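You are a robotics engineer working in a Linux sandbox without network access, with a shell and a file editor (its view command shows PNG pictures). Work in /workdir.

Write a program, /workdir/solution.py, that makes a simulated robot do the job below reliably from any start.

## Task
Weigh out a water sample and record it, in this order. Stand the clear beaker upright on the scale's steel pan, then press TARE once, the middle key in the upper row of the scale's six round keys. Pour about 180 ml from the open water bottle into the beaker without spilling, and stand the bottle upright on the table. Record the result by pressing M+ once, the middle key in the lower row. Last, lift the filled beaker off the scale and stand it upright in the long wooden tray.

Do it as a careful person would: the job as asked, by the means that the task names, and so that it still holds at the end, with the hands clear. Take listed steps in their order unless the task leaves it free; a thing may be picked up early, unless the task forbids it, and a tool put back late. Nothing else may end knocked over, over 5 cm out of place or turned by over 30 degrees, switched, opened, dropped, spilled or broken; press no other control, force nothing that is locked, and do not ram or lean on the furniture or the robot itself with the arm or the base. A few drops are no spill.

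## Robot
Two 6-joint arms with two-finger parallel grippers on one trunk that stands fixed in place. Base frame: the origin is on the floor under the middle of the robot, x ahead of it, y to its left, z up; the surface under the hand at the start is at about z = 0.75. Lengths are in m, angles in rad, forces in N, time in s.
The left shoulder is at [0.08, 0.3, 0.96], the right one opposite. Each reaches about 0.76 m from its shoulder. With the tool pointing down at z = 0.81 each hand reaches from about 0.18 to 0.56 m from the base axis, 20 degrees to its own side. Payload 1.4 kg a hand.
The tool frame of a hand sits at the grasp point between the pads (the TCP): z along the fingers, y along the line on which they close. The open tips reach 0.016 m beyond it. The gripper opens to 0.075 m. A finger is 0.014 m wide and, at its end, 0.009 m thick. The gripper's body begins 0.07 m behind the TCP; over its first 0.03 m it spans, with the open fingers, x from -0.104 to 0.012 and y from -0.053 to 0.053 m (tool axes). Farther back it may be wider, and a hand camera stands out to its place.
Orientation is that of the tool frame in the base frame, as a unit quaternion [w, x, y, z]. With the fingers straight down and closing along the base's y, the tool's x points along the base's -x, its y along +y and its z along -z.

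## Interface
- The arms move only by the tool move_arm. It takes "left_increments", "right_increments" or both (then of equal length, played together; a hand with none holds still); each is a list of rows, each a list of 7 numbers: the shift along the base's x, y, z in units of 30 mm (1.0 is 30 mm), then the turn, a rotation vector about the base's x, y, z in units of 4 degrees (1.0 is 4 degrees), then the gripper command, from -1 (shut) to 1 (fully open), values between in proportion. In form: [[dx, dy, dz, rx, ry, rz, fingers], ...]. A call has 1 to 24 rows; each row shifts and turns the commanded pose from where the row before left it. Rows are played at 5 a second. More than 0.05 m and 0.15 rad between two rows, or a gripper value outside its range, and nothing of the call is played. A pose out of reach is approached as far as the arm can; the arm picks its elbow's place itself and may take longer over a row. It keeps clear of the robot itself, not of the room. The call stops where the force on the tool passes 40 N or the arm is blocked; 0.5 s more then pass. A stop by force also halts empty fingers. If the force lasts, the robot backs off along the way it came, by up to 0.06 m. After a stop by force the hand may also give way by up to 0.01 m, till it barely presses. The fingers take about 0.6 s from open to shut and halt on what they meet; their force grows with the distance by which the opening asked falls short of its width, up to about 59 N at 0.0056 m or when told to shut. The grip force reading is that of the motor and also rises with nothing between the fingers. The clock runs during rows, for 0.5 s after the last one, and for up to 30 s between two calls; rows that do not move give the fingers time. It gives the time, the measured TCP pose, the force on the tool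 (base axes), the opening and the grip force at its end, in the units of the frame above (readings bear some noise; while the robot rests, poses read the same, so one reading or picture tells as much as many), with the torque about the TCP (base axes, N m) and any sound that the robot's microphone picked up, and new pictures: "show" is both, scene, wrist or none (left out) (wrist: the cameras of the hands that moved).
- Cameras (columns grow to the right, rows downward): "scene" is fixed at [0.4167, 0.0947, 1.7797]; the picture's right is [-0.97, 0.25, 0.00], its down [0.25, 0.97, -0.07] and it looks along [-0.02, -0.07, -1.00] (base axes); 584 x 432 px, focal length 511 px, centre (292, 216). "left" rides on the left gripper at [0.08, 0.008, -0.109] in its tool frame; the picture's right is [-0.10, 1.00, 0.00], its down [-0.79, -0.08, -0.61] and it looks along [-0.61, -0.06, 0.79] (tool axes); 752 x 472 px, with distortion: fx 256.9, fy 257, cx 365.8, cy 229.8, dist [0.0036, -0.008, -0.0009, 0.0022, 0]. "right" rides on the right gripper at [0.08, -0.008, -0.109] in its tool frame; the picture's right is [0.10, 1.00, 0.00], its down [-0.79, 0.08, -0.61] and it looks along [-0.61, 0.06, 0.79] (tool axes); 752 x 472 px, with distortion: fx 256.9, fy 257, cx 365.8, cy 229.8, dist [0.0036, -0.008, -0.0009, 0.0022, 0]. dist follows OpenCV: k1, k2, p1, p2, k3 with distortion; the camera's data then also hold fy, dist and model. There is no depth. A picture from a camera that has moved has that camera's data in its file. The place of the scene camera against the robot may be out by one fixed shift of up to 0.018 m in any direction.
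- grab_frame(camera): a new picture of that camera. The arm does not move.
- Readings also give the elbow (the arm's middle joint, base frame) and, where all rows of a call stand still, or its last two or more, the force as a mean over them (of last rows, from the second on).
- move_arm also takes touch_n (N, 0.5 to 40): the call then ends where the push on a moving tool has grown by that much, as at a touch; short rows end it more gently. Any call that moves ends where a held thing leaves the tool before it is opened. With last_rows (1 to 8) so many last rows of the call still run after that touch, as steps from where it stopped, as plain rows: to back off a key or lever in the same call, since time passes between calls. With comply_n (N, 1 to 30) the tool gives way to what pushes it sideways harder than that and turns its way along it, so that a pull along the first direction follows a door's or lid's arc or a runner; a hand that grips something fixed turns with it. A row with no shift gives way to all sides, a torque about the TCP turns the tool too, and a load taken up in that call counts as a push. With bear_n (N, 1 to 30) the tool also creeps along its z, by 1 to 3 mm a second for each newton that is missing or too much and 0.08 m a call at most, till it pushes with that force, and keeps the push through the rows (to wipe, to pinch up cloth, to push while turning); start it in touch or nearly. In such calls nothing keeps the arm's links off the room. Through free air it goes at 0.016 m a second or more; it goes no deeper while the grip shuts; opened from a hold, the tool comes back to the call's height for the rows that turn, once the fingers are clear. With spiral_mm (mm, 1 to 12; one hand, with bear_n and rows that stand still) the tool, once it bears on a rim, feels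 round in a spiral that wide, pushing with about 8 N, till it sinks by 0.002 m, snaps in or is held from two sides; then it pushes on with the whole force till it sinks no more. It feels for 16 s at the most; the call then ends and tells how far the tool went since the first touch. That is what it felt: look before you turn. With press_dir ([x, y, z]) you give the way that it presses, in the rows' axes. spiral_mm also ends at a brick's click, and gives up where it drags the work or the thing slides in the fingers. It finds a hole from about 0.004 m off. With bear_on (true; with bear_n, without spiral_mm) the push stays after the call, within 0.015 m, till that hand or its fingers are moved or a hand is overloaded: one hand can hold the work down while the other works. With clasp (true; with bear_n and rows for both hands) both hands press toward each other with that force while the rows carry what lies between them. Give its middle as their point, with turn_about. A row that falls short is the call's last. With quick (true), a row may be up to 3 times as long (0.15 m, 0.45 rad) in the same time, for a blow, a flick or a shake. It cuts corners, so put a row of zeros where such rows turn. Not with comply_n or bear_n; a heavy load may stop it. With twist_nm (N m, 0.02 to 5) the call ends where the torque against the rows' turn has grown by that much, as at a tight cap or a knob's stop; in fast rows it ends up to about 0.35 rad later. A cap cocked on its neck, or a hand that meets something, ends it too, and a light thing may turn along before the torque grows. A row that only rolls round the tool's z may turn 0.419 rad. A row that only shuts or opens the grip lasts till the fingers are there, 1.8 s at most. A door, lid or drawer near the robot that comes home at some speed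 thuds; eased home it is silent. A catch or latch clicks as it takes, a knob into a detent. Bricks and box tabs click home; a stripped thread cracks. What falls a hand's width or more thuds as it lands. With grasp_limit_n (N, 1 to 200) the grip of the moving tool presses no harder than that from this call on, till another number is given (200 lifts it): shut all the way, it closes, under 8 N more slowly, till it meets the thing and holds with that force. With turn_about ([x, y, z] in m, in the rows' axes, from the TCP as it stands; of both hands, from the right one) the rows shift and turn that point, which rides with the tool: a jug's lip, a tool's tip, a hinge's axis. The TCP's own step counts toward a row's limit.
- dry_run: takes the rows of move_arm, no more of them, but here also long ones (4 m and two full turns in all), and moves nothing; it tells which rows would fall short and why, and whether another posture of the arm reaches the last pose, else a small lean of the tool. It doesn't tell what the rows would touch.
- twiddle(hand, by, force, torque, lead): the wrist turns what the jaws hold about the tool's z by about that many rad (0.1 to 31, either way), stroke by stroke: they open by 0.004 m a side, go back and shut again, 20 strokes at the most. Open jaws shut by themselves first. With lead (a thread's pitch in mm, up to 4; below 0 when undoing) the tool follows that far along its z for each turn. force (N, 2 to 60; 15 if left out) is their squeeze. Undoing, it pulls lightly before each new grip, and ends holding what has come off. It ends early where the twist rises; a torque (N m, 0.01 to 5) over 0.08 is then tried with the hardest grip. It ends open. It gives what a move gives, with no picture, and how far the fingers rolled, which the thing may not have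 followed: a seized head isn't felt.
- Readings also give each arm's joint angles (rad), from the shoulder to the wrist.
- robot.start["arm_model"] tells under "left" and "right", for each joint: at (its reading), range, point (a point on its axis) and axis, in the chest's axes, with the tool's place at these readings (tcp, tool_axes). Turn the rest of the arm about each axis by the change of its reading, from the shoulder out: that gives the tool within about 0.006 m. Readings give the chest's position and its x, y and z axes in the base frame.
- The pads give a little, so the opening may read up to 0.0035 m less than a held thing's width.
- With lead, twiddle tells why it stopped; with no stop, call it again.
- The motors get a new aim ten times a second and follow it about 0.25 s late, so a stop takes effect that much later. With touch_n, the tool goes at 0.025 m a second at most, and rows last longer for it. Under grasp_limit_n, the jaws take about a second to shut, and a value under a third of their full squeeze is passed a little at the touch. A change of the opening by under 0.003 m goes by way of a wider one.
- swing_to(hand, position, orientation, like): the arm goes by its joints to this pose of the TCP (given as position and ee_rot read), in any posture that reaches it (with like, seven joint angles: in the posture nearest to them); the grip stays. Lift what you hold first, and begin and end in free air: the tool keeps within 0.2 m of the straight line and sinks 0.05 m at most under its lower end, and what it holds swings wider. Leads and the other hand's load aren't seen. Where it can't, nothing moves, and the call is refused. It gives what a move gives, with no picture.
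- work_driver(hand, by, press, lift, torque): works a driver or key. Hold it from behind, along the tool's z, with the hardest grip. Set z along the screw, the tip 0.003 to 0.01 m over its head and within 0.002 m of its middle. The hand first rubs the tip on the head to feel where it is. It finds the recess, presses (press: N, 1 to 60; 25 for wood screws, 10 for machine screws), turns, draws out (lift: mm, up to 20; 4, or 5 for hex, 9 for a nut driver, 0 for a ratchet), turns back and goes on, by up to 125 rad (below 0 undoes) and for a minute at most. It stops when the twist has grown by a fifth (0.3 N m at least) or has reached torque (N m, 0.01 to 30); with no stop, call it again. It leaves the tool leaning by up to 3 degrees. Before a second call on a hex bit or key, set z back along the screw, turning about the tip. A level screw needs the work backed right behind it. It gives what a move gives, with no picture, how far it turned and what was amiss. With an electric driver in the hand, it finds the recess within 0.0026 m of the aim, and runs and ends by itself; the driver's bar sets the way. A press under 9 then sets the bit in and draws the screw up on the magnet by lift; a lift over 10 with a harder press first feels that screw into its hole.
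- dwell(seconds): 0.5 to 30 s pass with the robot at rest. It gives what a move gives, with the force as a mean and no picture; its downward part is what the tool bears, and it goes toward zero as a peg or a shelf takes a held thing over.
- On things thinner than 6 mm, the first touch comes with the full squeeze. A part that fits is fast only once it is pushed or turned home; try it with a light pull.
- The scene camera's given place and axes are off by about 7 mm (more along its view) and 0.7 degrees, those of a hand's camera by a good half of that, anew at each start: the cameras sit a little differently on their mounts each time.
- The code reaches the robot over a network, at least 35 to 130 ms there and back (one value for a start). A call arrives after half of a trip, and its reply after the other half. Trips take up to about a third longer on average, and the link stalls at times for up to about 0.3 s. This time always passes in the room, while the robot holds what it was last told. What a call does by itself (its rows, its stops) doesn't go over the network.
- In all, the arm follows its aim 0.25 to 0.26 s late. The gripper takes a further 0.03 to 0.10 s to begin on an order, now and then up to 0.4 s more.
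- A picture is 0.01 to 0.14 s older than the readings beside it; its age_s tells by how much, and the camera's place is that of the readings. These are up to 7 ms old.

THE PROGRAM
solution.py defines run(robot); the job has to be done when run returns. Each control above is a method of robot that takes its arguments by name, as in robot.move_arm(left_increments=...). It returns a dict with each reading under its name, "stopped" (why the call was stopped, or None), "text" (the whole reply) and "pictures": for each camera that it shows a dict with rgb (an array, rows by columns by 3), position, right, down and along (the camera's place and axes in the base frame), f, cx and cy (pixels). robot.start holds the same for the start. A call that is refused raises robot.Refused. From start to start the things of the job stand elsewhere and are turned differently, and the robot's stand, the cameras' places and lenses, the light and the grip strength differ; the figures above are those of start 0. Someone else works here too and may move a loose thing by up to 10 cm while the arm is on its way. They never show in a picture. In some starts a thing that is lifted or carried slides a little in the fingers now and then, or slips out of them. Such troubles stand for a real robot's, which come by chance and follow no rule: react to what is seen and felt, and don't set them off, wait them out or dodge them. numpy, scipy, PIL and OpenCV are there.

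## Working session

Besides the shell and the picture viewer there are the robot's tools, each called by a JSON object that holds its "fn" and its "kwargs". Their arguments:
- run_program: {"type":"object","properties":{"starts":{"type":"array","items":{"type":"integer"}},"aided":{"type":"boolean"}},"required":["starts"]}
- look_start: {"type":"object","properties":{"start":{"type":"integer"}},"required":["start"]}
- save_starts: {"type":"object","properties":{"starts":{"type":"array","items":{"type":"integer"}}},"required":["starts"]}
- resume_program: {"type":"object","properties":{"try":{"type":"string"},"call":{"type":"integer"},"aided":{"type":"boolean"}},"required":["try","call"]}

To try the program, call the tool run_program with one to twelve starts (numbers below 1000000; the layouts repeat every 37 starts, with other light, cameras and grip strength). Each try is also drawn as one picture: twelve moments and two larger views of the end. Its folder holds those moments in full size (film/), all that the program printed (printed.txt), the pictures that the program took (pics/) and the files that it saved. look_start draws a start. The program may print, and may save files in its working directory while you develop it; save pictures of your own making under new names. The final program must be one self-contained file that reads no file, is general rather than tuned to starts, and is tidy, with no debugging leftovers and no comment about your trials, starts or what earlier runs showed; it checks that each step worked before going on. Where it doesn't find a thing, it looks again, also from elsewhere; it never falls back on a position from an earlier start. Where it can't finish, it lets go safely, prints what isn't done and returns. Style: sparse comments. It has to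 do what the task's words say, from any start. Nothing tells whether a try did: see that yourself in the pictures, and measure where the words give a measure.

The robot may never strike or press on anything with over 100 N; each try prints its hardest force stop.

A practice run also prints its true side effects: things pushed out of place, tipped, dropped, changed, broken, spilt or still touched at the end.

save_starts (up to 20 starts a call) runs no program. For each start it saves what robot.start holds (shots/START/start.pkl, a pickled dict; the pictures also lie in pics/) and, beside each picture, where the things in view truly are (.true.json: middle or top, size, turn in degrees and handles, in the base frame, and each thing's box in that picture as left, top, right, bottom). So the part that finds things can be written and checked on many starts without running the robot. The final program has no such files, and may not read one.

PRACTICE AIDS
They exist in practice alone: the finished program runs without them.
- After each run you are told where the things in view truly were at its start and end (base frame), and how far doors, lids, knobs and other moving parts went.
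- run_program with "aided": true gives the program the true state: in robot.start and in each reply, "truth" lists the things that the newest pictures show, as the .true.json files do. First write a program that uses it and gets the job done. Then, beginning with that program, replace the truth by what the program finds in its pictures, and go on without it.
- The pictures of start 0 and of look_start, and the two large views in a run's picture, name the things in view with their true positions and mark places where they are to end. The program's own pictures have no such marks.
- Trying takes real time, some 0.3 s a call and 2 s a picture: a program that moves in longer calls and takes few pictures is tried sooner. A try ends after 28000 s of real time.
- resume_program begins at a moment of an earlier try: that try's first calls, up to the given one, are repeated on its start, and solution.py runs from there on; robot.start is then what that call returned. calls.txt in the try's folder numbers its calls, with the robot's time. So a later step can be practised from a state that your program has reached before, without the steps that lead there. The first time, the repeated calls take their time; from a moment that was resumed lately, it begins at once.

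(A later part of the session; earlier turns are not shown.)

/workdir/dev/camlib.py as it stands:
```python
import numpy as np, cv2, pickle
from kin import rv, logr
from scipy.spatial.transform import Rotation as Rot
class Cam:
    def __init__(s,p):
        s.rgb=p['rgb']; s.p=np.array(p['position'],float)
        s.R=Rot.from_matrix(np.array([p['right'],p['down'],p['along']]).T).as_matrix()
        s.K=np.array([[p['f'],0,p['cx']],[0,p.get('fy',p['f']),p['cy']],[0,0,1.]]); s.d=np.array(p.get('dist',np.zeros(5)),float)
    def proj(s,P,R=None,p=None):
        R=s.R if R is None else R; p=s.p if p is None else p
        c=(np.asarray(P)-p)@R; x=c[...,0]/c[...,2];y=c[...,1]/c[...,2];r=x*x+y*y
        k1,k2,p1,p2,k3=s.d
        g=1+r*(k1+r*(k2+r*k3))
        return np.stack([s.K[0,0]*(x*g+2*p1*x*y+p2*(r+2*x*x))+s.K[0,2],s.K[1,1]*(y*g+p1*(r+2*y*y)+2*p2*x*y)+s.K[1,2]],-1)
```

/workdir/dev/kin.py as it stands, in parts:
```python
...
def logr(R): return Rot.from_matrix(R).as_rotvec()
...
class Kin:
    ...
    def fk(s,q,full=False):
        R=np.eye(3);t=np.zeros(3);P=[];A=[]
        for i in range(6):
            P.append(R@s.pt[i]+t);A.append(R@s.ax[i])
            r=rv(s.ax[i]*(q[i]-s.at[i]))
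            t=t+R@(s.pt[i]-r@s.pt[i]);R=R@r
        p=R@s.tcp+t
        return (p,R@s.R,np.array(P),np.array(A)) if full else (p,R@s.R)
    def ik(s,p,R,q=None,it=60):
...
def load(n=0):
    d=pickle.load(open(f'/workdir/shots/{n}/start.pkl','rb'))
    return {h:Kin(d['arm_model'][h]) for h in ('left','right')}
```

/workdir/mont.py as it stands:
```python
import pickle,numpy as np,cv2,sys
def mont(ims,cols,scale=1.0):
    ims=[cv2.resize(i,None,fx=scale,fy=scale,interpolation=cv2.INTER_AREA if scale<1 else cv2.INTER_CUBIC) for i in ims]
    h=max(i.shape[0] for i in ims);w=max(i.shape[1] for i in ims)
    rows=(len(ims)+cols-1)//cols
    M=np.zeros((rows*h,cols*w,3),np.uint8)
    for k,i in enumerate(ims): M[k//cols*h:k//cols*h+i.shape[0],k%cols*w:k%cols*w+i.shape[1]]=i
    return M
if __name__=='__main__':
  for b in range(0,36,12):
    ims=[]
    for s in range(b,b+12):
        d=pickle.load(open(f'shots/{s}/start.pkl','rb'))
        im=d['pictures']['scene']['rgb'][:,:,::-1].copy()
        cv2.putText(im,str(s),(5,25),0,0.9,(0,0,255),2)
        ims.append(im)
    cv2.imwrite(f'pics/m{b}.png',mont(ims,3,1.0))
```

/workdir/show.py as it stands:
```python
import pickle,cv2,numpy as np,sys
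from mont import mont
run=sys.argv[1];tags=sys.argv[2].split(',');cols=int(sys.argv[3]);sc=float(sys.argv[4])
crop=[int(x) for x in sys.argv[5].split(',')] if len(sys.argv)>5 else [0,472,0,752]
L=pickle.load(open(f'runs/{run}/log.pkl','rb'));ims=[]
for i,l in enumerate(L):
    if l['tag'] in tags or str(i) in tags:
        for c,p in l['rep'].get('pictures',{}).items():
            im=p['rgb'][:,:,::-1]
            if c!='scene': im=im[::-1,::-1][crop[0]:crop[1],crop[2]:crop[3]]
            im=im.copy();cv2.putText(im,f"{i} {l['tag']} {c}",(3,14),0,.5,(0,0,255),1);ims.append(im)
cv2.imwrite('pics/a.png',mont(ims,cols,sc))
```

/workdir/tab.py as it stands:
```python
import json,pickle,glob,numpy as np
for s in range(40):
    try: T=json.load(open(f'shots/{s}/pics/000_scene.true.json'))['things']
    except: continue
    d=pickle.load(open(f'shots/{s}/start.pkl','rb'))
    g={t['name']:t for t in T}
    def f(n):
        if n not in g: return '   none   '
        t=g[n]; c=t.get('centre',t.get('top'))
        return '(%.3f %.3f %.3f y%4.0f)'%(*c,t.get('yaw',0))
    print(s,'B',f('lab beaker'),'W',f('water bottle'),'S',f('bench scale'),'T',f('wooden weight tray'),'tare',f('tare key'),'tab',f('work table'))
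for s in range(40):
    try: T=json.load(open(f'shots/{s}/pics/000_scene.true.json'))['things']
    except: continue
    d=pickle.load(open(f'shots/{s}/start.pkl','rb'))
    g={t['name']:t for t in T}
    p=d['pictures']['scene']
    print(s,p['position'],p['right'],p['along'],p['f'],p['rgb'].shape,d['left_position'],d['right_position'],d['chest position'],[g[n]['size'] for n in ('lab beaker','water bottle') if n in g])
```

View /workdir/pics/a.png

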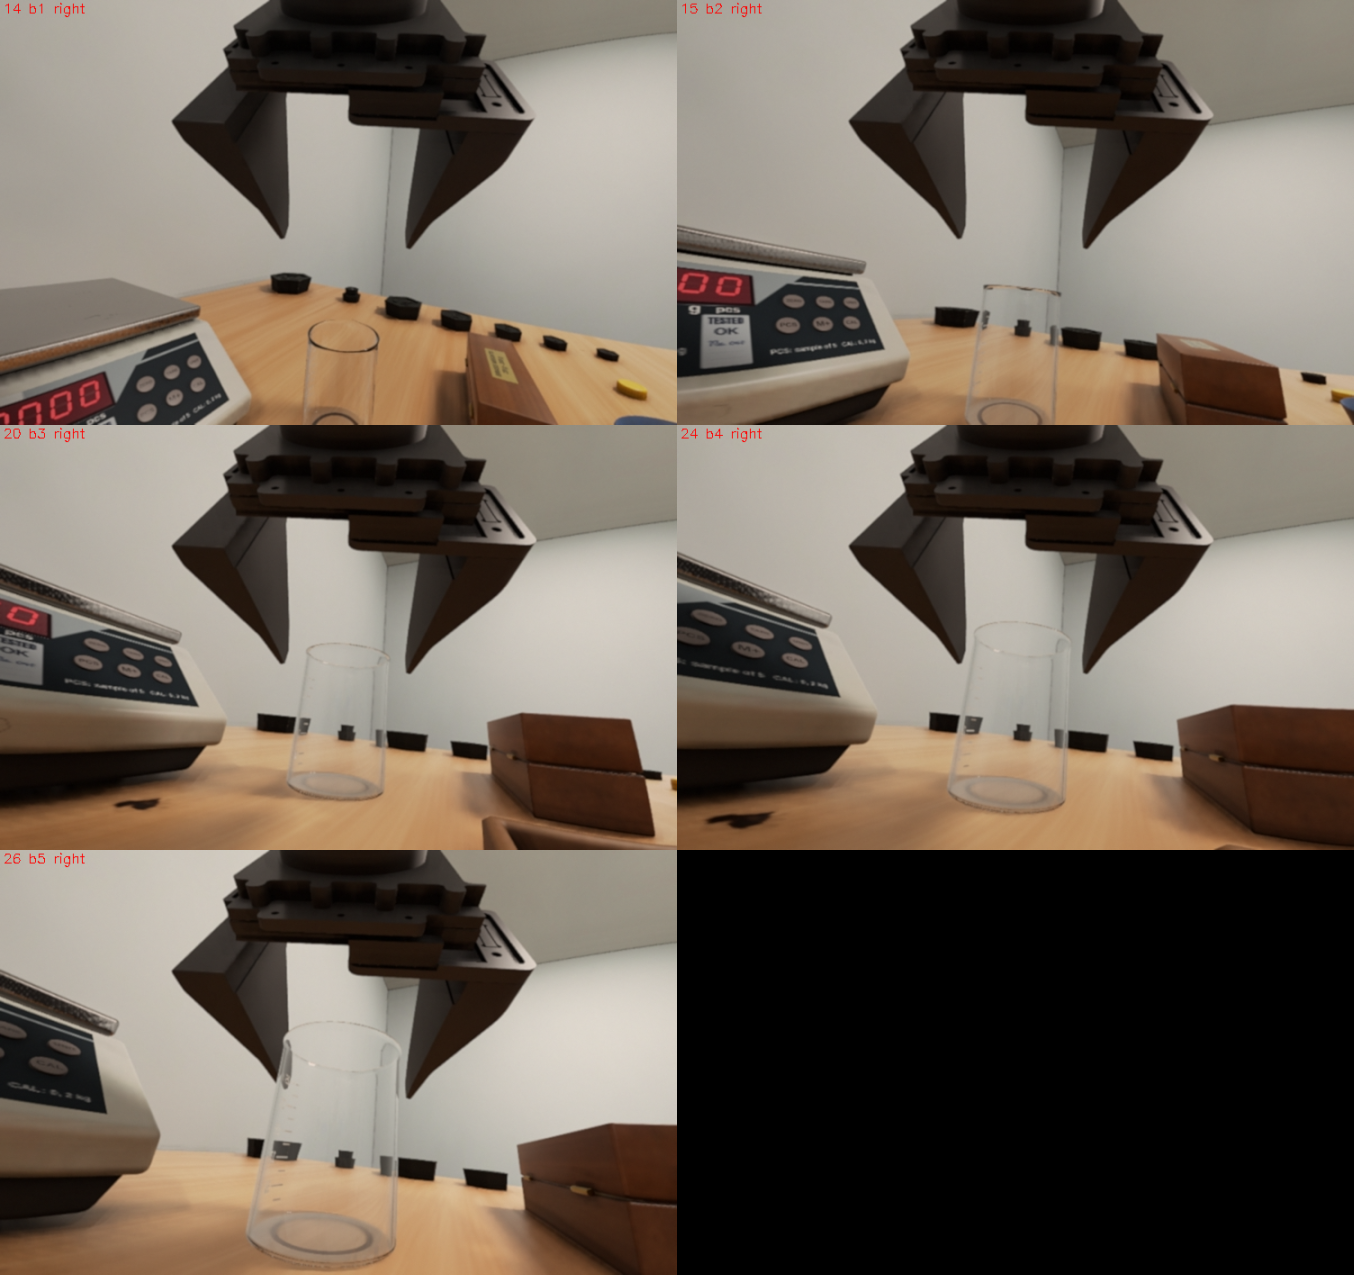

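```bash
cd /workdir; df -h . /tmp | cat; du -sh runs/*; ls runs/006_start35 runs/006_start35/pics | head -40; python -c "
import pickle,numpy as np
d=pickle.load(open('shots/0/start.pkl','rb'));print(d.keys());m=d['arm_model']['right']
for k,v in m.items(): print(k,v)
p=d['pictures']['right'];print({k:v for k,v in p.items() if k!='rgb'})
"; cat runs/006_start35/printed.txt | tail -20; python tab.py | head -45
```

```text
Filesystem      Size  Used Avail Use% Mounted on
/dev/vda        252G  1.9G   80G   3% /
/dev/vda        252G  1.9G   80G   3% /
28M	runs/003_start0
38M	runs/004_start33
37M	runs/004_start35
37M	runs/004_start7
36M	runs/005_start35
38M	runs/006_start35
runs/006_start35:
calls.txt
film
film.png
log.pkl
out.txt
pics
printed.txt
solution.py

runs/006_start35/pics:
064_right.json
064_right.png
067_right.json
067_right.png
068_right.json
068_right.png
069_right.json
069_right.png
070_right.json
070_right.png
071_right.json
071_right.png
073_right.json
073_right.png
074_right.json
074_right.png
075_right.json
075_right.png
076_right.json
076_right.png
077_right.json
077_right.png
078_right.json
078_right.png
080_right.json
080_right.png
081_right.json
081_right.png
082_right.json
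dict_keys(['stopped', 'text', 'clock', 'left_position', 'left_ee_rot', 'left_ft_force', 'left_wrist_torque', 'left_finger_gap', 'left_grip_force', 'left_joint angles', 'left_elbow', 'right_position', 'right_ee_rot', 'right_ft_force', 'right_wrist_torque', 'right_finger_gap', 'right_grip_force', 'right_joint angles', 'right_elbow', 'chest position', 'chest axes', 'pictures', 'arm_model'])
at [0.00559, 0.46757, 0.0, 1.627, 1.04091, 1.57813, -0.00471]
range [[-2.58309, 3.01942], [-1.53589, 2.05949], [0.0, 0.0], [0.03491, 3.05433], [-1.53589, 1.53589], [0.03491, 3.10669], [-2.05949, 2.05949]]
point [[0.06, -0.3, -0.0409], [0.08, -0.2999, 0.0], [0.08, -0.2999, 0.0], [0.199, -0.2992, 0.2357], [0.4412, -0.2978, 0.1651], [0.4811, -0.2976, 0.0913], [0.4418, -0.2981, 0.0558]]
axis [[0.0, 0.0, 1.0], [-0.0056, 1.0, 0.0], [0.0, 0.0, 0.0], [-0.0056, 1.0, 0.0], [-0.0056, 1.0, 0.0], [-1.0, -0.0056, -0.006], [0.0061, -0.0073, -1.0]]
slides [False, False, False, False, False, False, False]
tcp [0.3986, -0.2995, -0.0755]
tool_axes [[-0.9999, -0.0103, -0.006], [-0.0103, 0.9999, -0.0073], [0.0061, -0.0073, -1.0]]
{'position': array([ 0.3182, -0.3085,  0.9936]), 'right': array([-0.1082,  0.9941, -0.0091]), 'down': array([0.7825, 0.0909, 0.6158]), 'along': array([ 0.613 ,  0.0596, -0.7878]), 'f': 256.9, 'cx': 365.8, 'cy': 229.8, 'fy': 257.0, 'dist': array([ 0.0036, -0.008 , -0.0009,  0.0022,  0.    ]), 'model': 'radial', 'age_s': 0.138}
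0 B (0.518 -0.060 0.797 y 116) W (0.397 0.014 0.856 y  96) S (0.588 0.151 0.802 y   0) T (0.540 -0.210 0.758 y   0) tare (0.650 0.047 0.821 y   0) tab (0.807 -0.200 0.750 y   0)
1 B (0.569 -0.062 0.797 y-164) W (0.391 0.090 0.856 y  37) S (0.588 0.151 0.802 y   0) T (0.540 -0.210 0.758 y   0) tare (0.650 0.047 0.821 y   0) tab (0.807 -0.200 0.750 y   0)
2 B (0.608 -0.073 0.797 y  78) W (0.444 -0.088 0.856 y -70) S (0.638 0.151 0.802 y   0) T (0.590 -0.210 0.758 y   0) tare (0.700 0.047 0.821 y   0) tab (0.857 -0.200 0.750 y   0)
3 B (0.711 -0.042 0.797 y -99) W (0.421 0.103 0.856 y  91) S (0.588 0.201 0.802 y   0) T (0.540 -0.160 0.758 y   0) tare (0.650 0.097 0.821 y   0) tab    none   
4 B (0.727 -0.072 0.797 y -49) W (0.376 -0.058 0.856 y  10) S (0.588 0.151 0.802 y   0) T (0.458 -0.199 0.758 y  -4) tare (0.650 0.047 0.821 y   0) tab    none   
5 B (0.561 -0.006 0.797 y  -6) W (0.400 -0.018 0.856 y  15) S (0.588 0.201 0.802 y   0) T (0.547 -0.147 0.758 y 178) tare (0.650 0.097 0.821 y   0) tab (0.807 -0.150 0.750 y   0)
6 B (0.619 -0.063 0.797 y 152) W (0.388 0.030 0.856 y-172) S (0.588 0.151 0.802 y   0) T (0.540 -0.210 0.758 y   0) tare (0.650 0.047 0.821 y   0) tab (0.807 -0.200 0.750 y   0)
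7 B (0.687 -0.165 0.797 y -97) W (0.476 -0.070 0.856 y -25) S (0.588 0.151 0.802 y   0) T (0.468 -0.202 0.758 y 177) tare (0.650 0.047 0.821 y   0) tab (0.807 -0.200 0.750 y   0)
8 B (0.525 -0.061 0.797 y  12) W (0.379 0.022 0.856 y -11) S (0.588 0.151 0.802 y   0) T (0.540 -0.210 0.758 y   0) tare (0.650 0.047 0.821 y   0) tab (0.807 -0.200 0.750 y   0)
9 B (0.515 -0.085 0.797 y-117) W (0.369 0.045 0.856 y  -7) S (0.538 0.151 0.802 y   0) T (0.490 -0.210 0.758 y   0) tare (0.600 0.047 0.821 y   0) tab (0.757 -0.200 0.750 y   0)
10 B (0.628 -0.062 0.797 y  51) W (0.462 -0.075 0.856 y -91) S (0.638 0.151 0.802 y   0) T (0.620 -0.196 0.758 y 178) tare (0.700 0.047 0.821 y   0) tab (0.857 -0.200 0.750 y   0)
11 B (0.654 -0.023 0.797 y  77) W (0.404 0.116 0.856 y -80) S (0.588 0.201 0.802 y   0) T (0.540 -0.160 0.758 y   0) tare (0.650 0.097 0.821 y   0) tab (0.807 -0.150 0.750 y   0)
12 B (0.650 -0.083 0.797 y  42) W (0.392 0.082 0.856 y-128) S (0.588 0.151 0.802 y   0) T (0.540 -0.210 0.758 y   0) tare (0.650 0.047 0.821 y   0) tab (0.807 -0.200 0.750 y   0)
13 B (0.517 -0.067 0.797 y -93) W (0.375 -0.084 0.856 y -41) S (0.538 0.151 0.802 y   0) T (0.490 -0.210 0.758 y   0) tare (0.600 0.047 0.821 y   0) tab (0.757 -0.200 0.750 y   0)
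14 B (0.525 -0.008 0.797 y -46) W (0.407 0.104 0.856 y -58) S (0.588 0.201 0.802 y   0) T (0.603 -0.146 0.758 y-179) tare (0.650 0.097 0.821 y   0) tab (0.807 -0.150 0.750 y   0)
15 B (0.706 -0.011 0.797 y  32) W (0.435 0.111 0.856 y  76) S (0.638 0.201 0.802 y   0) T (0.590 -0.160 0.758 y   0) tare (0.700 0.097 0.821 y   0) tab    none   
16 B (0.516 -0.069 0.797 y -59) W (0.404 0.001 0.856 y  19) S (0.588 0.151 0.802 y   0) T (0.540 -0.210 0.758 y   0) tare (0.650 0.047 0.821 y   0) tab (0.807 -0.200 0.750 y   0)
17 B (0.594 -0.087 0.797 y   8) W (0.360 -0.069 0.856 y-164) S (0.538 0.151 0.802 y   0) T (0.490 -0.210 0.758 y   0) tare (0.600 0.047 0.821 y   0) tab (0.757 -0.200 0.750 y   0)
18 B (0.624 -0.090 0.797 y -86) W (0.495 -0.092 0.856 y-150) S (0.588 0.151 0.802 y   0) T (0.540 -0.210 0.758 y   0) tare (0.650 0.047 0.821 y   0) tab (0.807 -0.200 0.750 y   0)
19 B (0.673 -0.065 0.797 y-165) W (0.456 -0.024 0.856 y -16) S (0.638 0.151 0.802 y   0) T (0.590 -0.210 0.758 y   0) tare (0.700 0.047 0.821 y   0) tab (0.857 -0.200 0.750 y   0)
20 B (0.612 -0.065 0.797 y  81) W (0.415 -0.007 0.856 y -21) S (0.588 0.151 0.802 y   0) T (0.540 -0.210 0.758 y   0) tare (0.650 0.047 0.821 y   0) tab (0.807 -0.200 0.750 y   0)
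21 B (0.692 -0.072 0.797 y 160) W (0.419 -0.063 0.856 y -74) S (0.588 0.151 0.802 y   0) T (0.540 -0.210 0.758 y   0) tare (0.650 0.047 0.821 y   0) tab (0.807 -0.200 0.750 y   0)
22 B (0.680 -0.012 0.797 y  90) W (0.446 -0.010 0.856 y-107) S (0.588 0.201 0.802 y   0) T (0.540 -0.160 0.758 y   0) tare (0.650 0.097 0.821 y   0) tab    none   
23 B (0.726 -0.073 0.797 y -84) W (0.476 -0.081 0.856 y -20) S (0.638 0.151 0.802 y   0) T (0.590 -0.210 0.758 y   0) tare (0.700 0.047 0.821 y   0) tab    none   
24 B (0.530 -0.060 0.797 y 103) W (0.376 0.009 0.856 y   1) S (0.538 0.151 0.802 y   0) T (0.490 -0.210 0.758 y   0) tare (0.600 0.047 0.821 y   0) tab (0.757 -0.200 0.750 y   0)
25 B (0.607 -0.052 0.797 y  11) W (0.368 0.057 0.856 y  -5) S (0.538 0.151 0.802 y   0) T (0.466 -0.197 0.758 y   1) tare (0.600 0.047 0.821 y   0) tab (0.757 -0.200 0.750 y   0)
26 B (0.593 -0.070 0.797 y  95) W (0.355 0.072 0.856 y  20) S (0.538 0.151 0.802 y   0) T (0.490 -0.210 0.758 y   0) tare (0.600 0.047 0.821 y   0) tab (0.757 -0.200 0.750 y   0)
27 B (0.626 -0.078 0.797 y -17) W (0.460 -0.088 0.856 y  16) S (0.638 0.151 0.802 y   0) T (0.590 -0.210 0.758 y   0) tare (0.700 0.047 0.821 y   0) tab (0.857 -0.200 0.750 y   0)
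28 B (0.588 -0.071 0.797 y  56) W (0.426 -0.070 0.856 y-110) S (0.588 0.151 0.802 y   0) T (0.540 -0.210 0.758 y   0) tare (0.650 0.047 0.821 y   0) tab (0.807 -0.200 0.750 y   0)
29 B (0.592 -0.081 0.797 y -98) W (0.399 0.060 0.856 y-137) S (0.588 0.151 0.802 y   0) T (0.540 -0.210 0.758 y   0) tare (0.650 0.047 0.821 y   0) tab (0.807 -0.200 0.750 y   0)
30 B (0.691 -0.076 0.797 y-131) W (0.454 -0.080 0.856 y-114) S (0.638 0.151 0.802 y   0) T (0.590 -0.210 0.758 y   0) tare (0.700 0.047 0.821 y   0) tab    none   
31 B (0.543 -0.037 0.797 y-155) W (0.448 0.090 0.856 y-169) S (0.638 0.201 0.802 y   0) T (0.590 -0.160 0.758 y   0) tare (0.700 0.097 0.821 y   0) tab (0.857 -0.150 0.750 y   0)
32 B (0.555 -0.069 0.797 y-166) W (0.410 0.050 0.856 y 148) S (0.588 0.151 0.802 y   0) T (0.540 -0.210 0.758 y   0) tare (0.650 0.047 0.821 y   0) tab (0.807 -0.200 0.750 y   0)
33 B (0.722 -0.052 0.797 y  17) W (0.379 -0.084 0.856 y-168) S (0.588 0.151 0.802 y   0) T (0.599 -0.175 0.758 y -90) tare (0.650 0.047 0.821 y   0) tab (0.807 -0.200 0.750 y   0)
34 B (0.540 -0.075 0.797 y 175) W (0.383 -0.043 0.856 y  43) S (0.588 0.151 0.802 y   0) T (0.540 -0.210 0.758 y   0) tare (0.650 0.047 0.821 y   0) tab (0.807 -0.200 0.750 y   0)
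35 B (0.747 -0.061 0.797 y-168) W (0.386 -0.048 0.856 y 150) S (0.588 0.151 0.802 y   0) T (0.540 -0.210 0.758 y   0) tare (0.650 0.047 0.821 y   0) tab (0.807 -0.200 0.750 y   0)
36 B (0.659 -0.058 0.797 y   5) W (0.460 -0.100 0.856 y 175) S (0.538 0.151 0.802 y   0) T (0.490 -0.210 0.758 y   0) tare (0.600 0.047 0.821 y   0) tab (0.757 -0.200 0.750 y   0)
37 B (0.518 -0.060 0.797 y 116) W (0.397 0.014 0.856 y  96) S (0.588 0.151 0.802 y   0) T (0.540 -0.210 0.758 y   0) tare (0.650 0.047 0.821 y   0) tab (0.807 -0.200 0.750 y   0)
38 B (0.569 -0.062 0.797 y-164) W (0.391 0.090 0.856 y  37) S (0.588 0.151 0.802 y   0) T (0.540 -0.210 0.758 y   0) tare (0.650 0.047 0.821 y   0) tab (0.807 -0.200 0.750 y   0)
39 B (0.608 -0.073 0.797 y  78) W (0.444 -0.088 0.856 y -70) S (0.638 0.151 0.802 y   0) T (0.590 -0.210 0.758 y   0) tare (0.700 0.047 0.821 y   0) tab (0.857 -0.200 0.750 y   0)
0 [0.4167 0.0947 1.7797] [-0.9693  0.2457  0.    ] [-0.0178 -0.0701 -0.9974] 510.7 (432, 584, 3) [0.3964, 0.3007, 0.8858] [0.3985, -0.2997, 0.8845] [-0.0, -0.0001, 0.9599] [[0.075, 0.071, 0.095], [0.064, 0.064, 0.213]]
1 [0.3455 0.1422 1.7731] [-0.6998 -0.7143  0.    ] [ 0.1241 -0.1216 -0.9848] 485.6 (432, 584, 3) [0.3978, 0.2975, 0.8851] [0.3978, -0.2994, 0.8841] [0.0001, -0.0001, 0.96] [[0.075, 0.071, 0.095], [0.064, 0.064, 0.213]]
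2 [0.027  0.0189 1.4632] [ 0.2509 -0.968   0.    ] [ 0.4429  0.1148 -0.8892] 248.3 (432, 584, 3) [0.3936, 0.3, 0.8917] [0.3992, -0.3027, 0.8848] [-0.0001, 0.0002, 0.96] [[0.075, 0.071, 0.095], [0.064, 0.064, 0.213]]
3 [0.4053 0.0476 1.7851] [ 0.2033 -0.9791  0.    ] [ 0.0961  0.02   -0.9952] 433.0 (432, 584, 3) [0.3969, 0.3003, 0.8855] [0.3973, -0.2998, 0.8844] [-0.0, -0.0001, 0.9599] [[0.075, 0.071, 0.095], [0.064, 0.064, 0.213]]
4 [ 0.3071 -0.0286  1.7508] [ 0.2426 -0.9701  0.    ] [ 0.1447  0.0362 -0.9888] 420.4 (432, 584, 3) [0.3987, 0.2974, 0.887] [0.3979, -0.3029, 0.8846] [0.0, 0.0003, 0.96] [[0.075, 0.071, 0.095], [0.064, 0.064, 0.213]]
```

```bash
cd /workdir/dev; cat > t20.py <<'E'
from kin import *
def qmat(q): return Rot.from_quat([q[1],q[2],q[3],q[0]]).as_matrix()
for run,s in (('003_start0',0),('004_start35',35),('004_start7',7),('004_start33',33),('005_start35',35)):
    K=load(s);L=pickle.load(open(f'../runs/{run}/log.pkl','rb'))
    prev={h:K[h].at.copy() for h in K};rows=[]
    for l in L:
        h=l['h'];r=l['rep']
        if h+'_position' not in r: continue
        if r['stopped'] or 'out of reach' in r['text']: break
        q,_=K[h].ik(np.array(r[h+'_position']),qmat(r[h+'_ee_rot']),np.array(r[h+'_joint angles'])[[0,1,3,4,5,6]])
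        c,_=K[h].ik(l['p'],l['R'],q)
        if h=='right': rows.append((q-prev[h],c-q,q))
        prev[h]=q
    print(run,len(rows))
    if len(rows)<5: continue
    d=np.degrees(np.array(rows))
    for j in range(6):
        p=d[:,0,j]>2;m=d[:,0,j]<-2
        print('  J',j+1,'+',np.round(d[p,1,j],2).tolist(),' -',np.round(d[m,1,j],2).tolist())
E
python t20.py
```

```text
003_start0 4
004_start35 24
  J 1 + [0.49, 0.54, 0.23, 0.36, 0.47, 0.26, 0.21, 0.37, 0.22, 0.35]  - [0.14, -0.14, -0.13, 0.08, -0.3, 0.05, 0.05]
  J 2 + [0.31, 0.77, 0.97, 0.16, 2.51, 0.09, 1.68, 0.54, 0.53]  - [-0.15, -0.44, -0.5, -0.74, 0.28, -0.8, -0.76, -0.26, -1.14, 0.6]
  J 3 + [-0.28, 0.01, 0.37, 0.32, -0.81, -0.08, 0.18, -0.02, 0.69, 0.83]  - [0.02, -0.74, 0.53, -3.8, 0.52, -1.93, -1.31, -0.03, 0.65]
  J 4 + [-0.1, 0.17, 1.97, -0.05, 0.87, 0.67, -0.32, -0.58]  - [-0.1, -0.13, -0.48, -0.32, 0.3, 0.28, -0.38, -0.42, -0.43, -0.01, 0.29]
  J 5 + [0.34, 0.45, 0.6, 0.61, 0.44, 0.49, 0.36, 0.77, 0.27, 0.47]  - [-0.22, -0.34, -0.28, -0.26, -0.3, -0.15, 0.09, -0.45, -0.19, -0.16]
  J 6 + [0.46, 0.69, 0.56, 0.1, 0.13, 0.32, 0.63, 0.22, 0.33]  - [-0.08, -0.05, -0.17, 0.07, -0.46, -0.42, -0.42, -0.03, 0.1, 0.2]
004_start7 24
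  J 1 + [0.44, 0.23, 0.36, 0.38, 0.48, 0.39, 0.38, 0.37, 0.31]  - [0.09, -0.0, 0.12, 0.22, 0.2, -0.17, 0.01]
  J 2 + [0.41, 0.67, 0.68, -0.48, 2.64, 2.66, 0.65, 0.38]  - [-0.62, -1.15, -0.7, -0.59, -0.17, -0.76, -0.54, -0.74, -0.83, -0.76, 0.38]
  J 3 + [0.29, 0.24, 0.2, -0.34, -0.87, 0.07, -0.21, 0.64, -0.15, 0.04, -0.46]  - [-0.75, -0.07, 2.32, -3.94, -2.4, -0.7, -0.43, 0.18]
  J 4 + [0.48, -0.27, 2.24, 1.85, 0.26, 0.07, -0.38]  - [0.35, -0.1, 0.03, 0.28, 0.25, 0.03, -0.13, -1.02, -0.35, 0.01, -0.03]
  J 5 + [0.4, 0.67, 0.7, 0.66, 0.63, 0.61, 0.31, 0.52, 0.23]  - [-0.39, -0.31, -0.21, -0.46, -0.35, -0.66, 0.02, -0.1, -0.35, -0.47, -0.19]
  J 6 + [0.04, 0.42, 0.53, 0.68, 0.42, 0.53, 0.73, 0.42, 0.41]  - [-0.19, -0.42, 0.05, 0.16, -0.08, -0.46, -0.61, -0.24, 0.05, 0.02, -0.45]
004_start33 24
  J 1 + [0.25, 0.28, 0.19, 0.26, -0.05, 0.11, 0.06, 0.09]  - [-0.29, -0.27, -0.16, -0.43, -0.11, -0.18]
  J 2 + [0.39, 0.41, 0.75, 1.13, 2.14, 0.18, 0.79, 0.47, 0.68, 0.69, 0.2]  - [-0.66, -0.87, -0.59, -0.9, -0.82, -0.72, -1.06, -0.81, -0.76, -0.92]
  J 3 + [0.99, 0.14, -0.18, 1.25, 0.34, -0.19, 0.64, 0.04, 0.23, 0.5, 1.4]  - [-0.63, -0.1, -0.9, -1.38, -3.48, -0.02, -0.21, -1.19, -0.96, -0.62, -0.54, 0.23]
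  J 4 + [0.61, 0.22, 0.77, 1.87, 0.04, 0.6, 0.29, 1.35, 0.88, 0.56, 0.37, 0.14]  - [-0.84, 0.09, 0.26, -0.12, -0.18, -0.39, -0.41, 0.04, -0.11, -0.53, -0.49]
  J 5 + [0.43, 0.38, 0.23, -0.04, 0.11, 0.34, 0.31, 0.56, 0.25]  - [-0.22, -0.44, -0.1, -0.56, -0.48, -0.55, -0.34, -0.35, -0.3, -0.42, 0.28, -0.42]
  J 6 + [0.34, 0.2, 0.16, 0.28, 0.21, 0.23, 0.37, 0.87, 0.1]  - [-0.33, -0.03, -0.12, -0.24, -0.29, -0.04, -0.14, -0.36, -0.44, -0.04, -0.39, 0.01]
005_start35 1
```

```bash
cd /workdir/dev; cat > t21.py <<'E'
from kin import *
np.set_printoptions(precision=2,suppress=True,linewidth=170)
def qmat(q): return Rot.from_quat([q[1],q[2],q[3],q[0]]).as_matrix()
KP=np.array([80,80,80,10,10,10.])
for run,s in (('004_start35',35),('004_start7',7),('004_start33',33)):
    K=load(s);L=pickle.load(open(f'../runs/{run}/log.pkl','rb'));E=[];T=[]
    for l in L:
        h=l['h'];r=l['rep']
        if h+'_position' not in r or h!='right': continue
        if r['stopped'] or 'out of reach' in r['text']: break
        q,_=K[h].ik(np.array(r[h+'_position']),qmat(r[h+'_ee_rot']),np.array(r[h+'_joint angles'])[[0,1,3,4,5,6]])
        p,R,P,A=K[h].fk(q,True);J=np.r_[np.cross(A,p-P).T,A.T]
        tau=J.T@np.r_[r[h+'_ft_force'],r[h+'_wrist_torque']]
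        pc,Rc=K[h].fk(q-tau/KP)
        E.append(np.r_[(pc-l['p'])*1000,np.degrees(logr(Rc@l['R'].T)),(p-l['p'])*1000,np.degrees(logr(R@l['R'].T))]);T.append(tau)
    E=np.array(E);print(run,'mean',E.mean(0),'\n   sd',E.std(0));print(np.abs(T).mean(0),np.abs(T).max(0))
E
python t21.py
```

```text
004_start35 mean [ 5.39  1.11  8.5   0.89 -2.09  0.22 -0.6  -1.6  -0.2   0.04  0.13 -0.05] 
   sd [35.95  6.54 27.07  2.27 10.87  0.61  1.37  2.12  4.99  0.25  0.59  0.37]
[0.45 0.72 1.52 1.25 0.12 0.17] [1.22 1.56 3.34 2.67 0.4  0.51]
004_start7 mean [ 5.95 -0.19  7.89  0.64 -2.21  0.24 -0.03 -1.99  0.08  0.01 -0.   -0.1 ] 
   sd [38.9   5.82 28.66  1.84 11.65  0.67  1.08  1.66  5.45  0.41  0.65  0.43]
[0.56 0.73 1.71 1.43 0.16 0.21] [2.16 1.75 3.13 2.65 0.55 0.52]
004_start33 mean [ 6.94  1.83 10.    0.78 -2.83  0.17  0.15  0.51 -0.84 -0.02 -0.02  0.04] 
   sd [36.27  9.6  34.53  2.7  11.83  1.01  1.53  1.64  4.69  0.35  0.65  0.33]
[0.66 0.87 1.6  1.32 0.22 0.18] [1.93 2.75 4.12 3.61 0.63 0.51]
```

```bash
cd /workdir/dev; cat > t22.py <<'E'
import pickle,numpy as np,cv2,sys
sys.path.insert(0,'..')
from mont import mont
ims=[]
for s in (35,7,33):
    L=[l['rep']['pictures']['right']['rgb'] for l in pickle.load(open(f'../runs/004_start{s}/log.pkl','rb')) if l['tag']=='cal']
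    m=np.max(L[:4],0)
    ims.append(m[160:300,250:490,::-1])
for s in (0,1,2):
    d=pickle.load(open(f'../shots/{s}/start.pkl','rb'))
    ims.append(d['pictures']['left']['rgb'][160:300,250:490,::-1])
cv2.imwrite('../pics/a.png',mont(ims,2,3))
E
python t22.py; cd ..; python show.py 006_start35 k,unpress 4 0.5; cp pics/a.png pics/b.png; cd dev; python t22.py
```

```text
(no output)
```

View /workdir/pics/a.png

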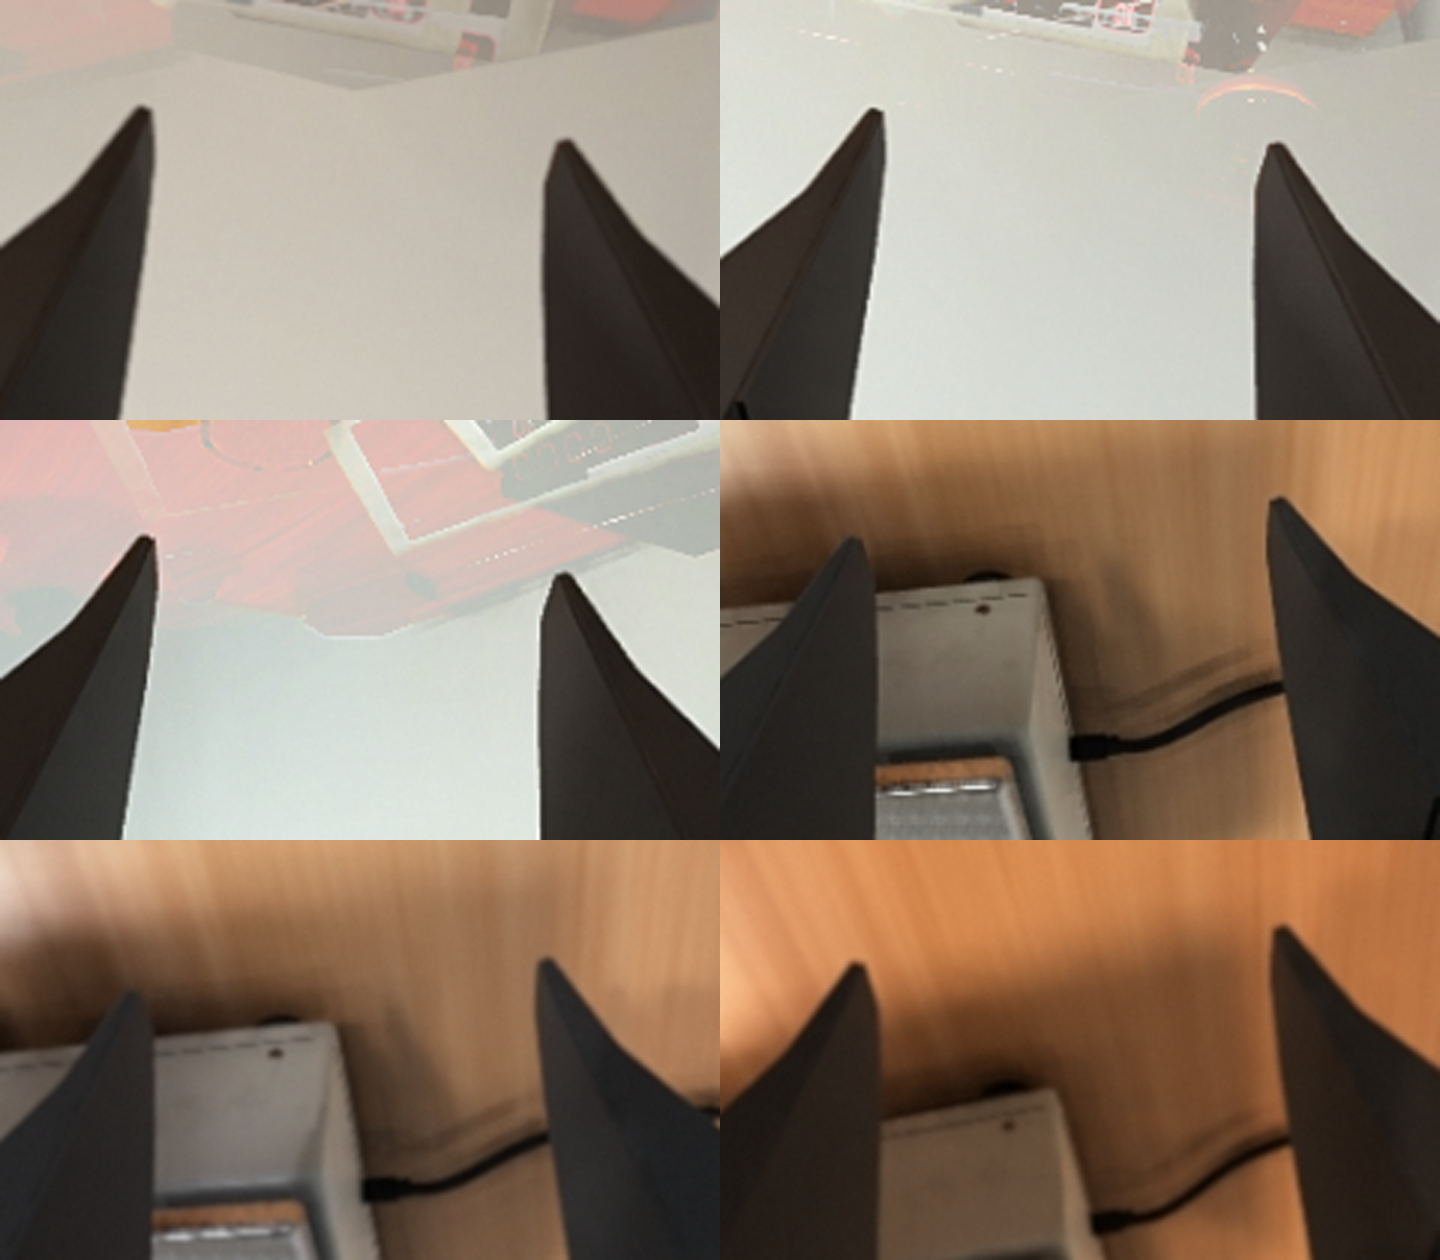

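View /workdir/pics/b.png

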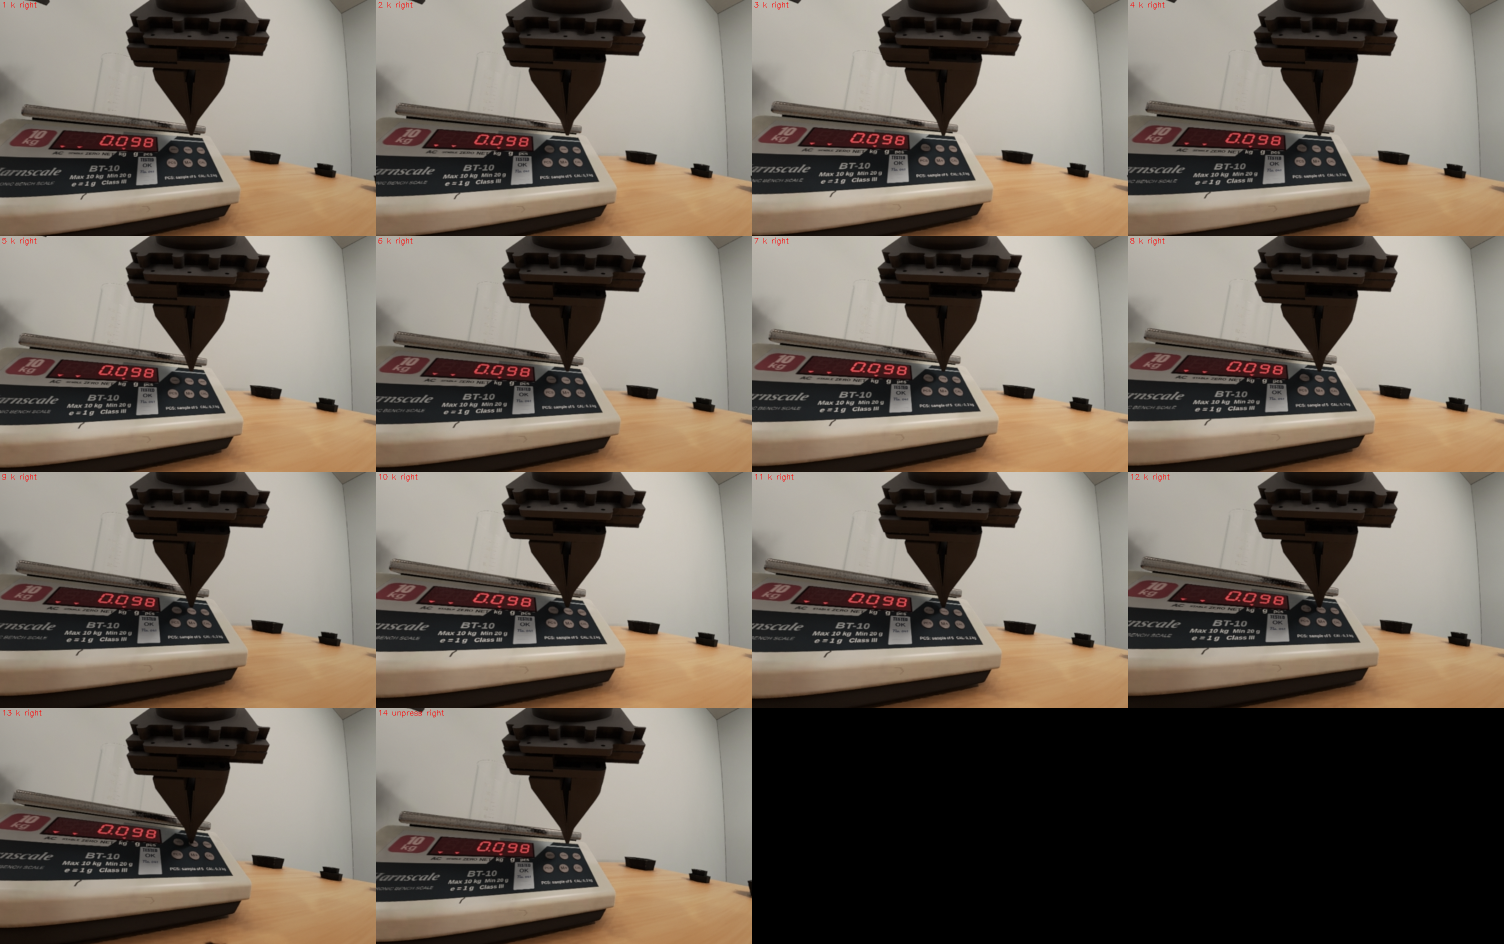

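```bash
cd /workdir/dev; cat > t23.py <<'E'
from camlib import *
np.set_printoptions(precision=4,suppress=True,linewidth=170)
def qmat(q): return Rot.from_quat([q[1],q[2],q[3],q[0]]).as_matrix()
M={}
for h in ('left','right'):
    ps=[];Rs=[]
    for s in range(40):
        d=pickle.load(open(f'../shots/{s}/start.pkl','rb'));c=Cam(d['pictures'][h]);R=qmat(d[h+'_ee_rot']);p=np.array(d[h+'_position'])
        ps.append(R.T@(c.p-p));Rs.append(R.T@c.R)
    M[h]=(Rot.from_matrix(Rs).mean().as_matrix(),np.mean(ps,0));print(h,M[h][1],np.std(ps,0),'\n',M[h][0])
L=[l['rep']['pictures']['right'] for l in pickle.load(open(f'../runs/004_start7/log.pkl','rb')) if l['tag']=='cal']
m=np.percentile([l['rgb'][...,1] for l in L],90,axis=0).astype(np.float32);c=Cam(L[0])
big=cv2.resize(m,None,fx=4,fy=4,interpolation=cv2.INTER_CUBIC)
mask=(big<125).astype(np.uint8);mask[:180*4]=0;mask[290*4:]=0;mask[:,:230*4]=0;mask[:,510*4:]=0
cs,_=cv2.findContours(mask,cv2.RETR_EXTERNAL,cv2.CHAIN_APPROX_NONE)
R,p=M['right']
for k in cs:
    if len(k)<200: continue
    a=(cv2.approxPolyDP(k,1.8,True)[:,0]+.5)/4-.5
    n=cv2.undistortPoints(a[:,None].astype(float),c.K,c.d)[:,0];r=np.c_[n,np.ones(len(n))]@R.T
    for px,d in zip(a,r):
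        sg=np.sign(p[1]+d[1]*.15)
        print(px,'z=.016',p+d*(.016-p[2])/d[2],'y=.0375',p+d*(sg*.0375-p[1])/d[1],'x=.003',p+d*(.003-p[0])/d[0])
    print()
E
python t23.py
```

```text
left [ 0.0803  0.008  -0.1092] [0.0006 0.0005 0.0002] 
 [[-0.0975 -0.787  -0.6092]
 [ 0.9952 -0.077  -0.0598]
 [ 0.0002 -0.6121  0.7908]]
right [ 0.0801 -0.0075 -0.1097] [0.0009 0.0008 0.0002] 
 [[ 0.0977 -0.7872 -0.6089]
 [ 0.9952  0.0774  0.0595]
 [ 0.0003 -0.6118  0.791 ]]
[432.875 207.625] z=.016 [0.0033 0.0389 0.016 ] y=.0375 [0.0056 0.0375 0.0121] x=.003 [0.003  0.0391 0.0164]
[431.875 209.125] z=.016 [0.0022 0.0386 0.016 ] y=.0375 [0.0041 0.0375 0.0129] x=.003 [0.003  0.0382 0.0147]
[431.875 210.875] z=.016 [0.001  0.0389 0.016 ] y=.0375 [0.0034 0.0375 0.0121] x=.003 [0.003  0.0378 0.0128]
[429.875 215.625] z=.016 [-0.0024  0.0386  0.016 ] y=.0375 [-0.0004  0.0375  0.0129] x=.003 [0.003  0.0356 0.0077]
[428.125 222.625] z=.016 [-0.0075  0.0389  0.016 ] y=.0375 [-0.005   0.0375  0.0123] x=.003 [0.003  0.0333 0.0009]
[427.625 258.875] z=.016 [-0.0374  0.046   0.016 ] y=.0375 [-0.0188  0.0375 -0.0039] x=.003 [ 0.003   0.0276 -0.0272]
[428.375 289.375] z=.016 [-0.0685  0.0543  0.016 ] y=.0375 [-0.0282  0.0375 -0.0181] x=.003 [ 0.003   0.0245 -0.0445]
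[509.375 289.375] z=.016 [-0.0625  0.1147  0.016 ] y=.0375 [ 0.0275  0.0375 -0.0633] x=.003 [ 0.003   0.0585 -0.0418]
[509.375 286.375] z=.016 [-0.0592  0.1132  0.016 ] y=.0375 [ 0.0281  0.0375 -0.0628] x=.003 [ 0.003   0.0592 -0.0401]
[457.375 236.125] z=.016 [-0.0161  0.0597  0.016 ] y=.0375 [ 0.0157  0.0375 -0.0255] x=.003 [ 0.003   0.0464 -0.0089]
[437.875 208.125] z=.016 [0.0032 0.0419 0.016 ] y=.0375 [0.0101 0.0375 0.0048] x=.003 [0.003  0.042  0.0163]
[435.875 207.125] z=.016 [0.0038 0.0406 0.016 ] y=.0375 [0.0086 0.0375 0.008 ] x=.003 [0.003  0.0411 0.0172]

[303.625 196.875] z=.016 [ 0.0032 -0.0352  0.016 ] y=.0375 [-0.0031 -0.0375  0.0263] x=.003 [ 0.003  -0.0353  0.0163]
[300.625 195.625] z=.016 [ 0.0038 -0.0369  0.016 ] y=.0375 [ 0.0022 -0.0375  0.0187] x=.003 [ 0.003  -0.0372  0.0174]
[299.125 196.125] z=.016 [ 0.0034 -0.0377  0.016 ] y=.0375 [ 0.004  -0.0375  0.015 ] x=.003 [ 0.003  -0.0379  0.0167]
[279.875 220.875] z=.016 [-0.015  -0.0504  0.016 ] y=.0375 [ 0.0135 -0.0375 -0.0217] x=.003 [ 0.003  -0.0422 -0.0078]
[275.625 225.125] z=.016 [-0.0185 -0.0533  0.016 ] y=.0375 [ 0.0155 -0.0375 -0.0274] x=.003 [ 0.003  -0.0433 -0.0114]
[229.625 262.125] z=.016 [-0.0538 -0.0886  0.016 ] y=.0375 [ 0.0306 -0.0375 -0.0632] x=.003 [ 0.003  -0.0542 -0.0373]
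[229.625 289.375] z=.016 [-0.0835 -0.0951  0.016 ] y=.0375 [ 0.0241 -0.0375 -0.0667] x=.003 [ 0.003  -0.0488 -0.0505]
[293.625 289.375] z=.016 [-0.0786 -0.0468  0.016 ] y=.0375 [-0.041  -0.0375 -0.0138] x=.003 [ 0.003  -0.0266 -0.0486]
[300.875 246.375] z=.016 [-0.0344 -0.0389  0.016 ] y=.0375 [-0.0294 -0.0375  0.0104] x=.003 [ 0.003  -0.0286 -0.0251]
[304.625 213.875] z=.016 [-0.0084 -0.0352  0.016 ] y=.0375 [-0.0157 -0.0375  0.0263] x=.003 [ 0.003  -0.0317 -0.0002]
```

```bash
cd /workdir/dev; cat > t24.py <<'E'
from camlib import *
from kin import *
np.set_printoptions(precision=2,suppress=True,linewidth=170)
def qmat(q): return Rot.from_quat([q[1],q[2],q[3],q[0]]).as_matrix()
R0=np.array([[0.0977,-0.7872,-0.6089],[0.9952,0.0774,0.0595],[0.0003,-0.6118,0.791]])
for s in (35,7,33):
    K=load(s)['right'];E=[];last=None;F=[]
    for l in pickle.load(open(f'../runs/004_start{s}/log.pkl','rb')):
        d=l['rep']
        if 'right_position' in d: last=d
        if 'right' in d.get('pictures',{}):
            c=Cam(d['pictures']['right']);R=qmat(last['right_ee_rot']);p=np.array(last['right_position'])
            E.append(np.r_[R.T@(c.p-p)*1000,np.degrees(logr(R.T@c.R@R0.T))])
            q=np.array(last['right_joint angles'])[[0,1,3,4,5,6]];pp,RR=K.fk(q)
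            F.append(np.r_[(pp-p)*1000,np.degrees(logr(RR@R.T)),RR.T@(c.p-pp)*1000,np.degrees(logr(RR.T@c.R@R0.T))])
    print(s,len(E),np.mean(E,0),np.std(E,0));print('   ',np.mean(F,0),'\n   ',np.std(F,0))
    d=pickle.load(open(f'../shots/{s}/start.pkl','rb'));c=Cam(d['pictures']['right']);R=qmat(d['right_ee_rot']);p=np.array(d['right_position'])
    print('  start',np.r_[R.T@(c.p-p)*1000,np.degrees(logr(R.T@c.R@R0.T))])
    pp,RR=K.fk(K.at);print('  start model',np.r_[RR.T@(c.p-pp)*1000,np.degrees(logr(RR.T@c.R@R0.T))],(pp-p)*1000)
E
python t24.py
```

```text
35 22 [  79.31   -8.65 -109.09   -0.01   -0.05    0.12] [0.25 0.28 0.22 0.06 0.05 0.04]
    [  -0.11    0.12   -0.03   -0.01    0.01   -0.01   79.35   -8.81 -109.12   -0.02   -0.07    0.1 ] 
    [0.2  0.37 0.31 0.04 0.05 0.06 0.38 0.32 0.33 0.04 0.04 0.05]
  start [  78.95   -7.37 -109.45   -0.07    0.03    0.1 ]
  start model [  78.92   -7.57 -109.56   -0.11    0.04    0.07] [ 0.   0.1 -0.1]
7 22 [  79.7    -9.21 -109.36   -0.      0.07   -0.08] [0.44 0.31 0.3  0.06 0.05 0.05]
    [  -0.03   -0.02    0.03    0.     -0.      0.     79.67   -9.25 -109.33   -0.      0.08   -0.08] 
    [0.21 0.29 0.34 0.06 0.06 0.06 0.39 0.26 0.36 0.04 0.04 0.04]
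  start [  78.6    -8.28 -109.74    0.1    -0.06   -0.03]
  start model [  78.74   -8.2  -109.81    0.1    -0.08   -0.04] [ 0.1 -0.1 -0.1]
33 22 [  79.99   -9.27 -109.66    0.01   -0.02   -0.02] [0.36 0.18 0.39 0.04 0.06 0.04]
    [   0.04   -0.07   -0.      0.      0.     -0.01   79.92   -9.23 -109.65    0.01   -0.01   -0.04] 
    [0.27 0.31 0.38 0.07 0.07 0.07 0.43 0.22 0.42 0.04 0.05 0.05]
  start [  78.79   -8.82 -109.78   -0.     -0.01   -0.08]
  start model [  79.01   -8.67 -109.81    0.02   -0.06    0.  ] [ 0.1  0.  -0.1]
```

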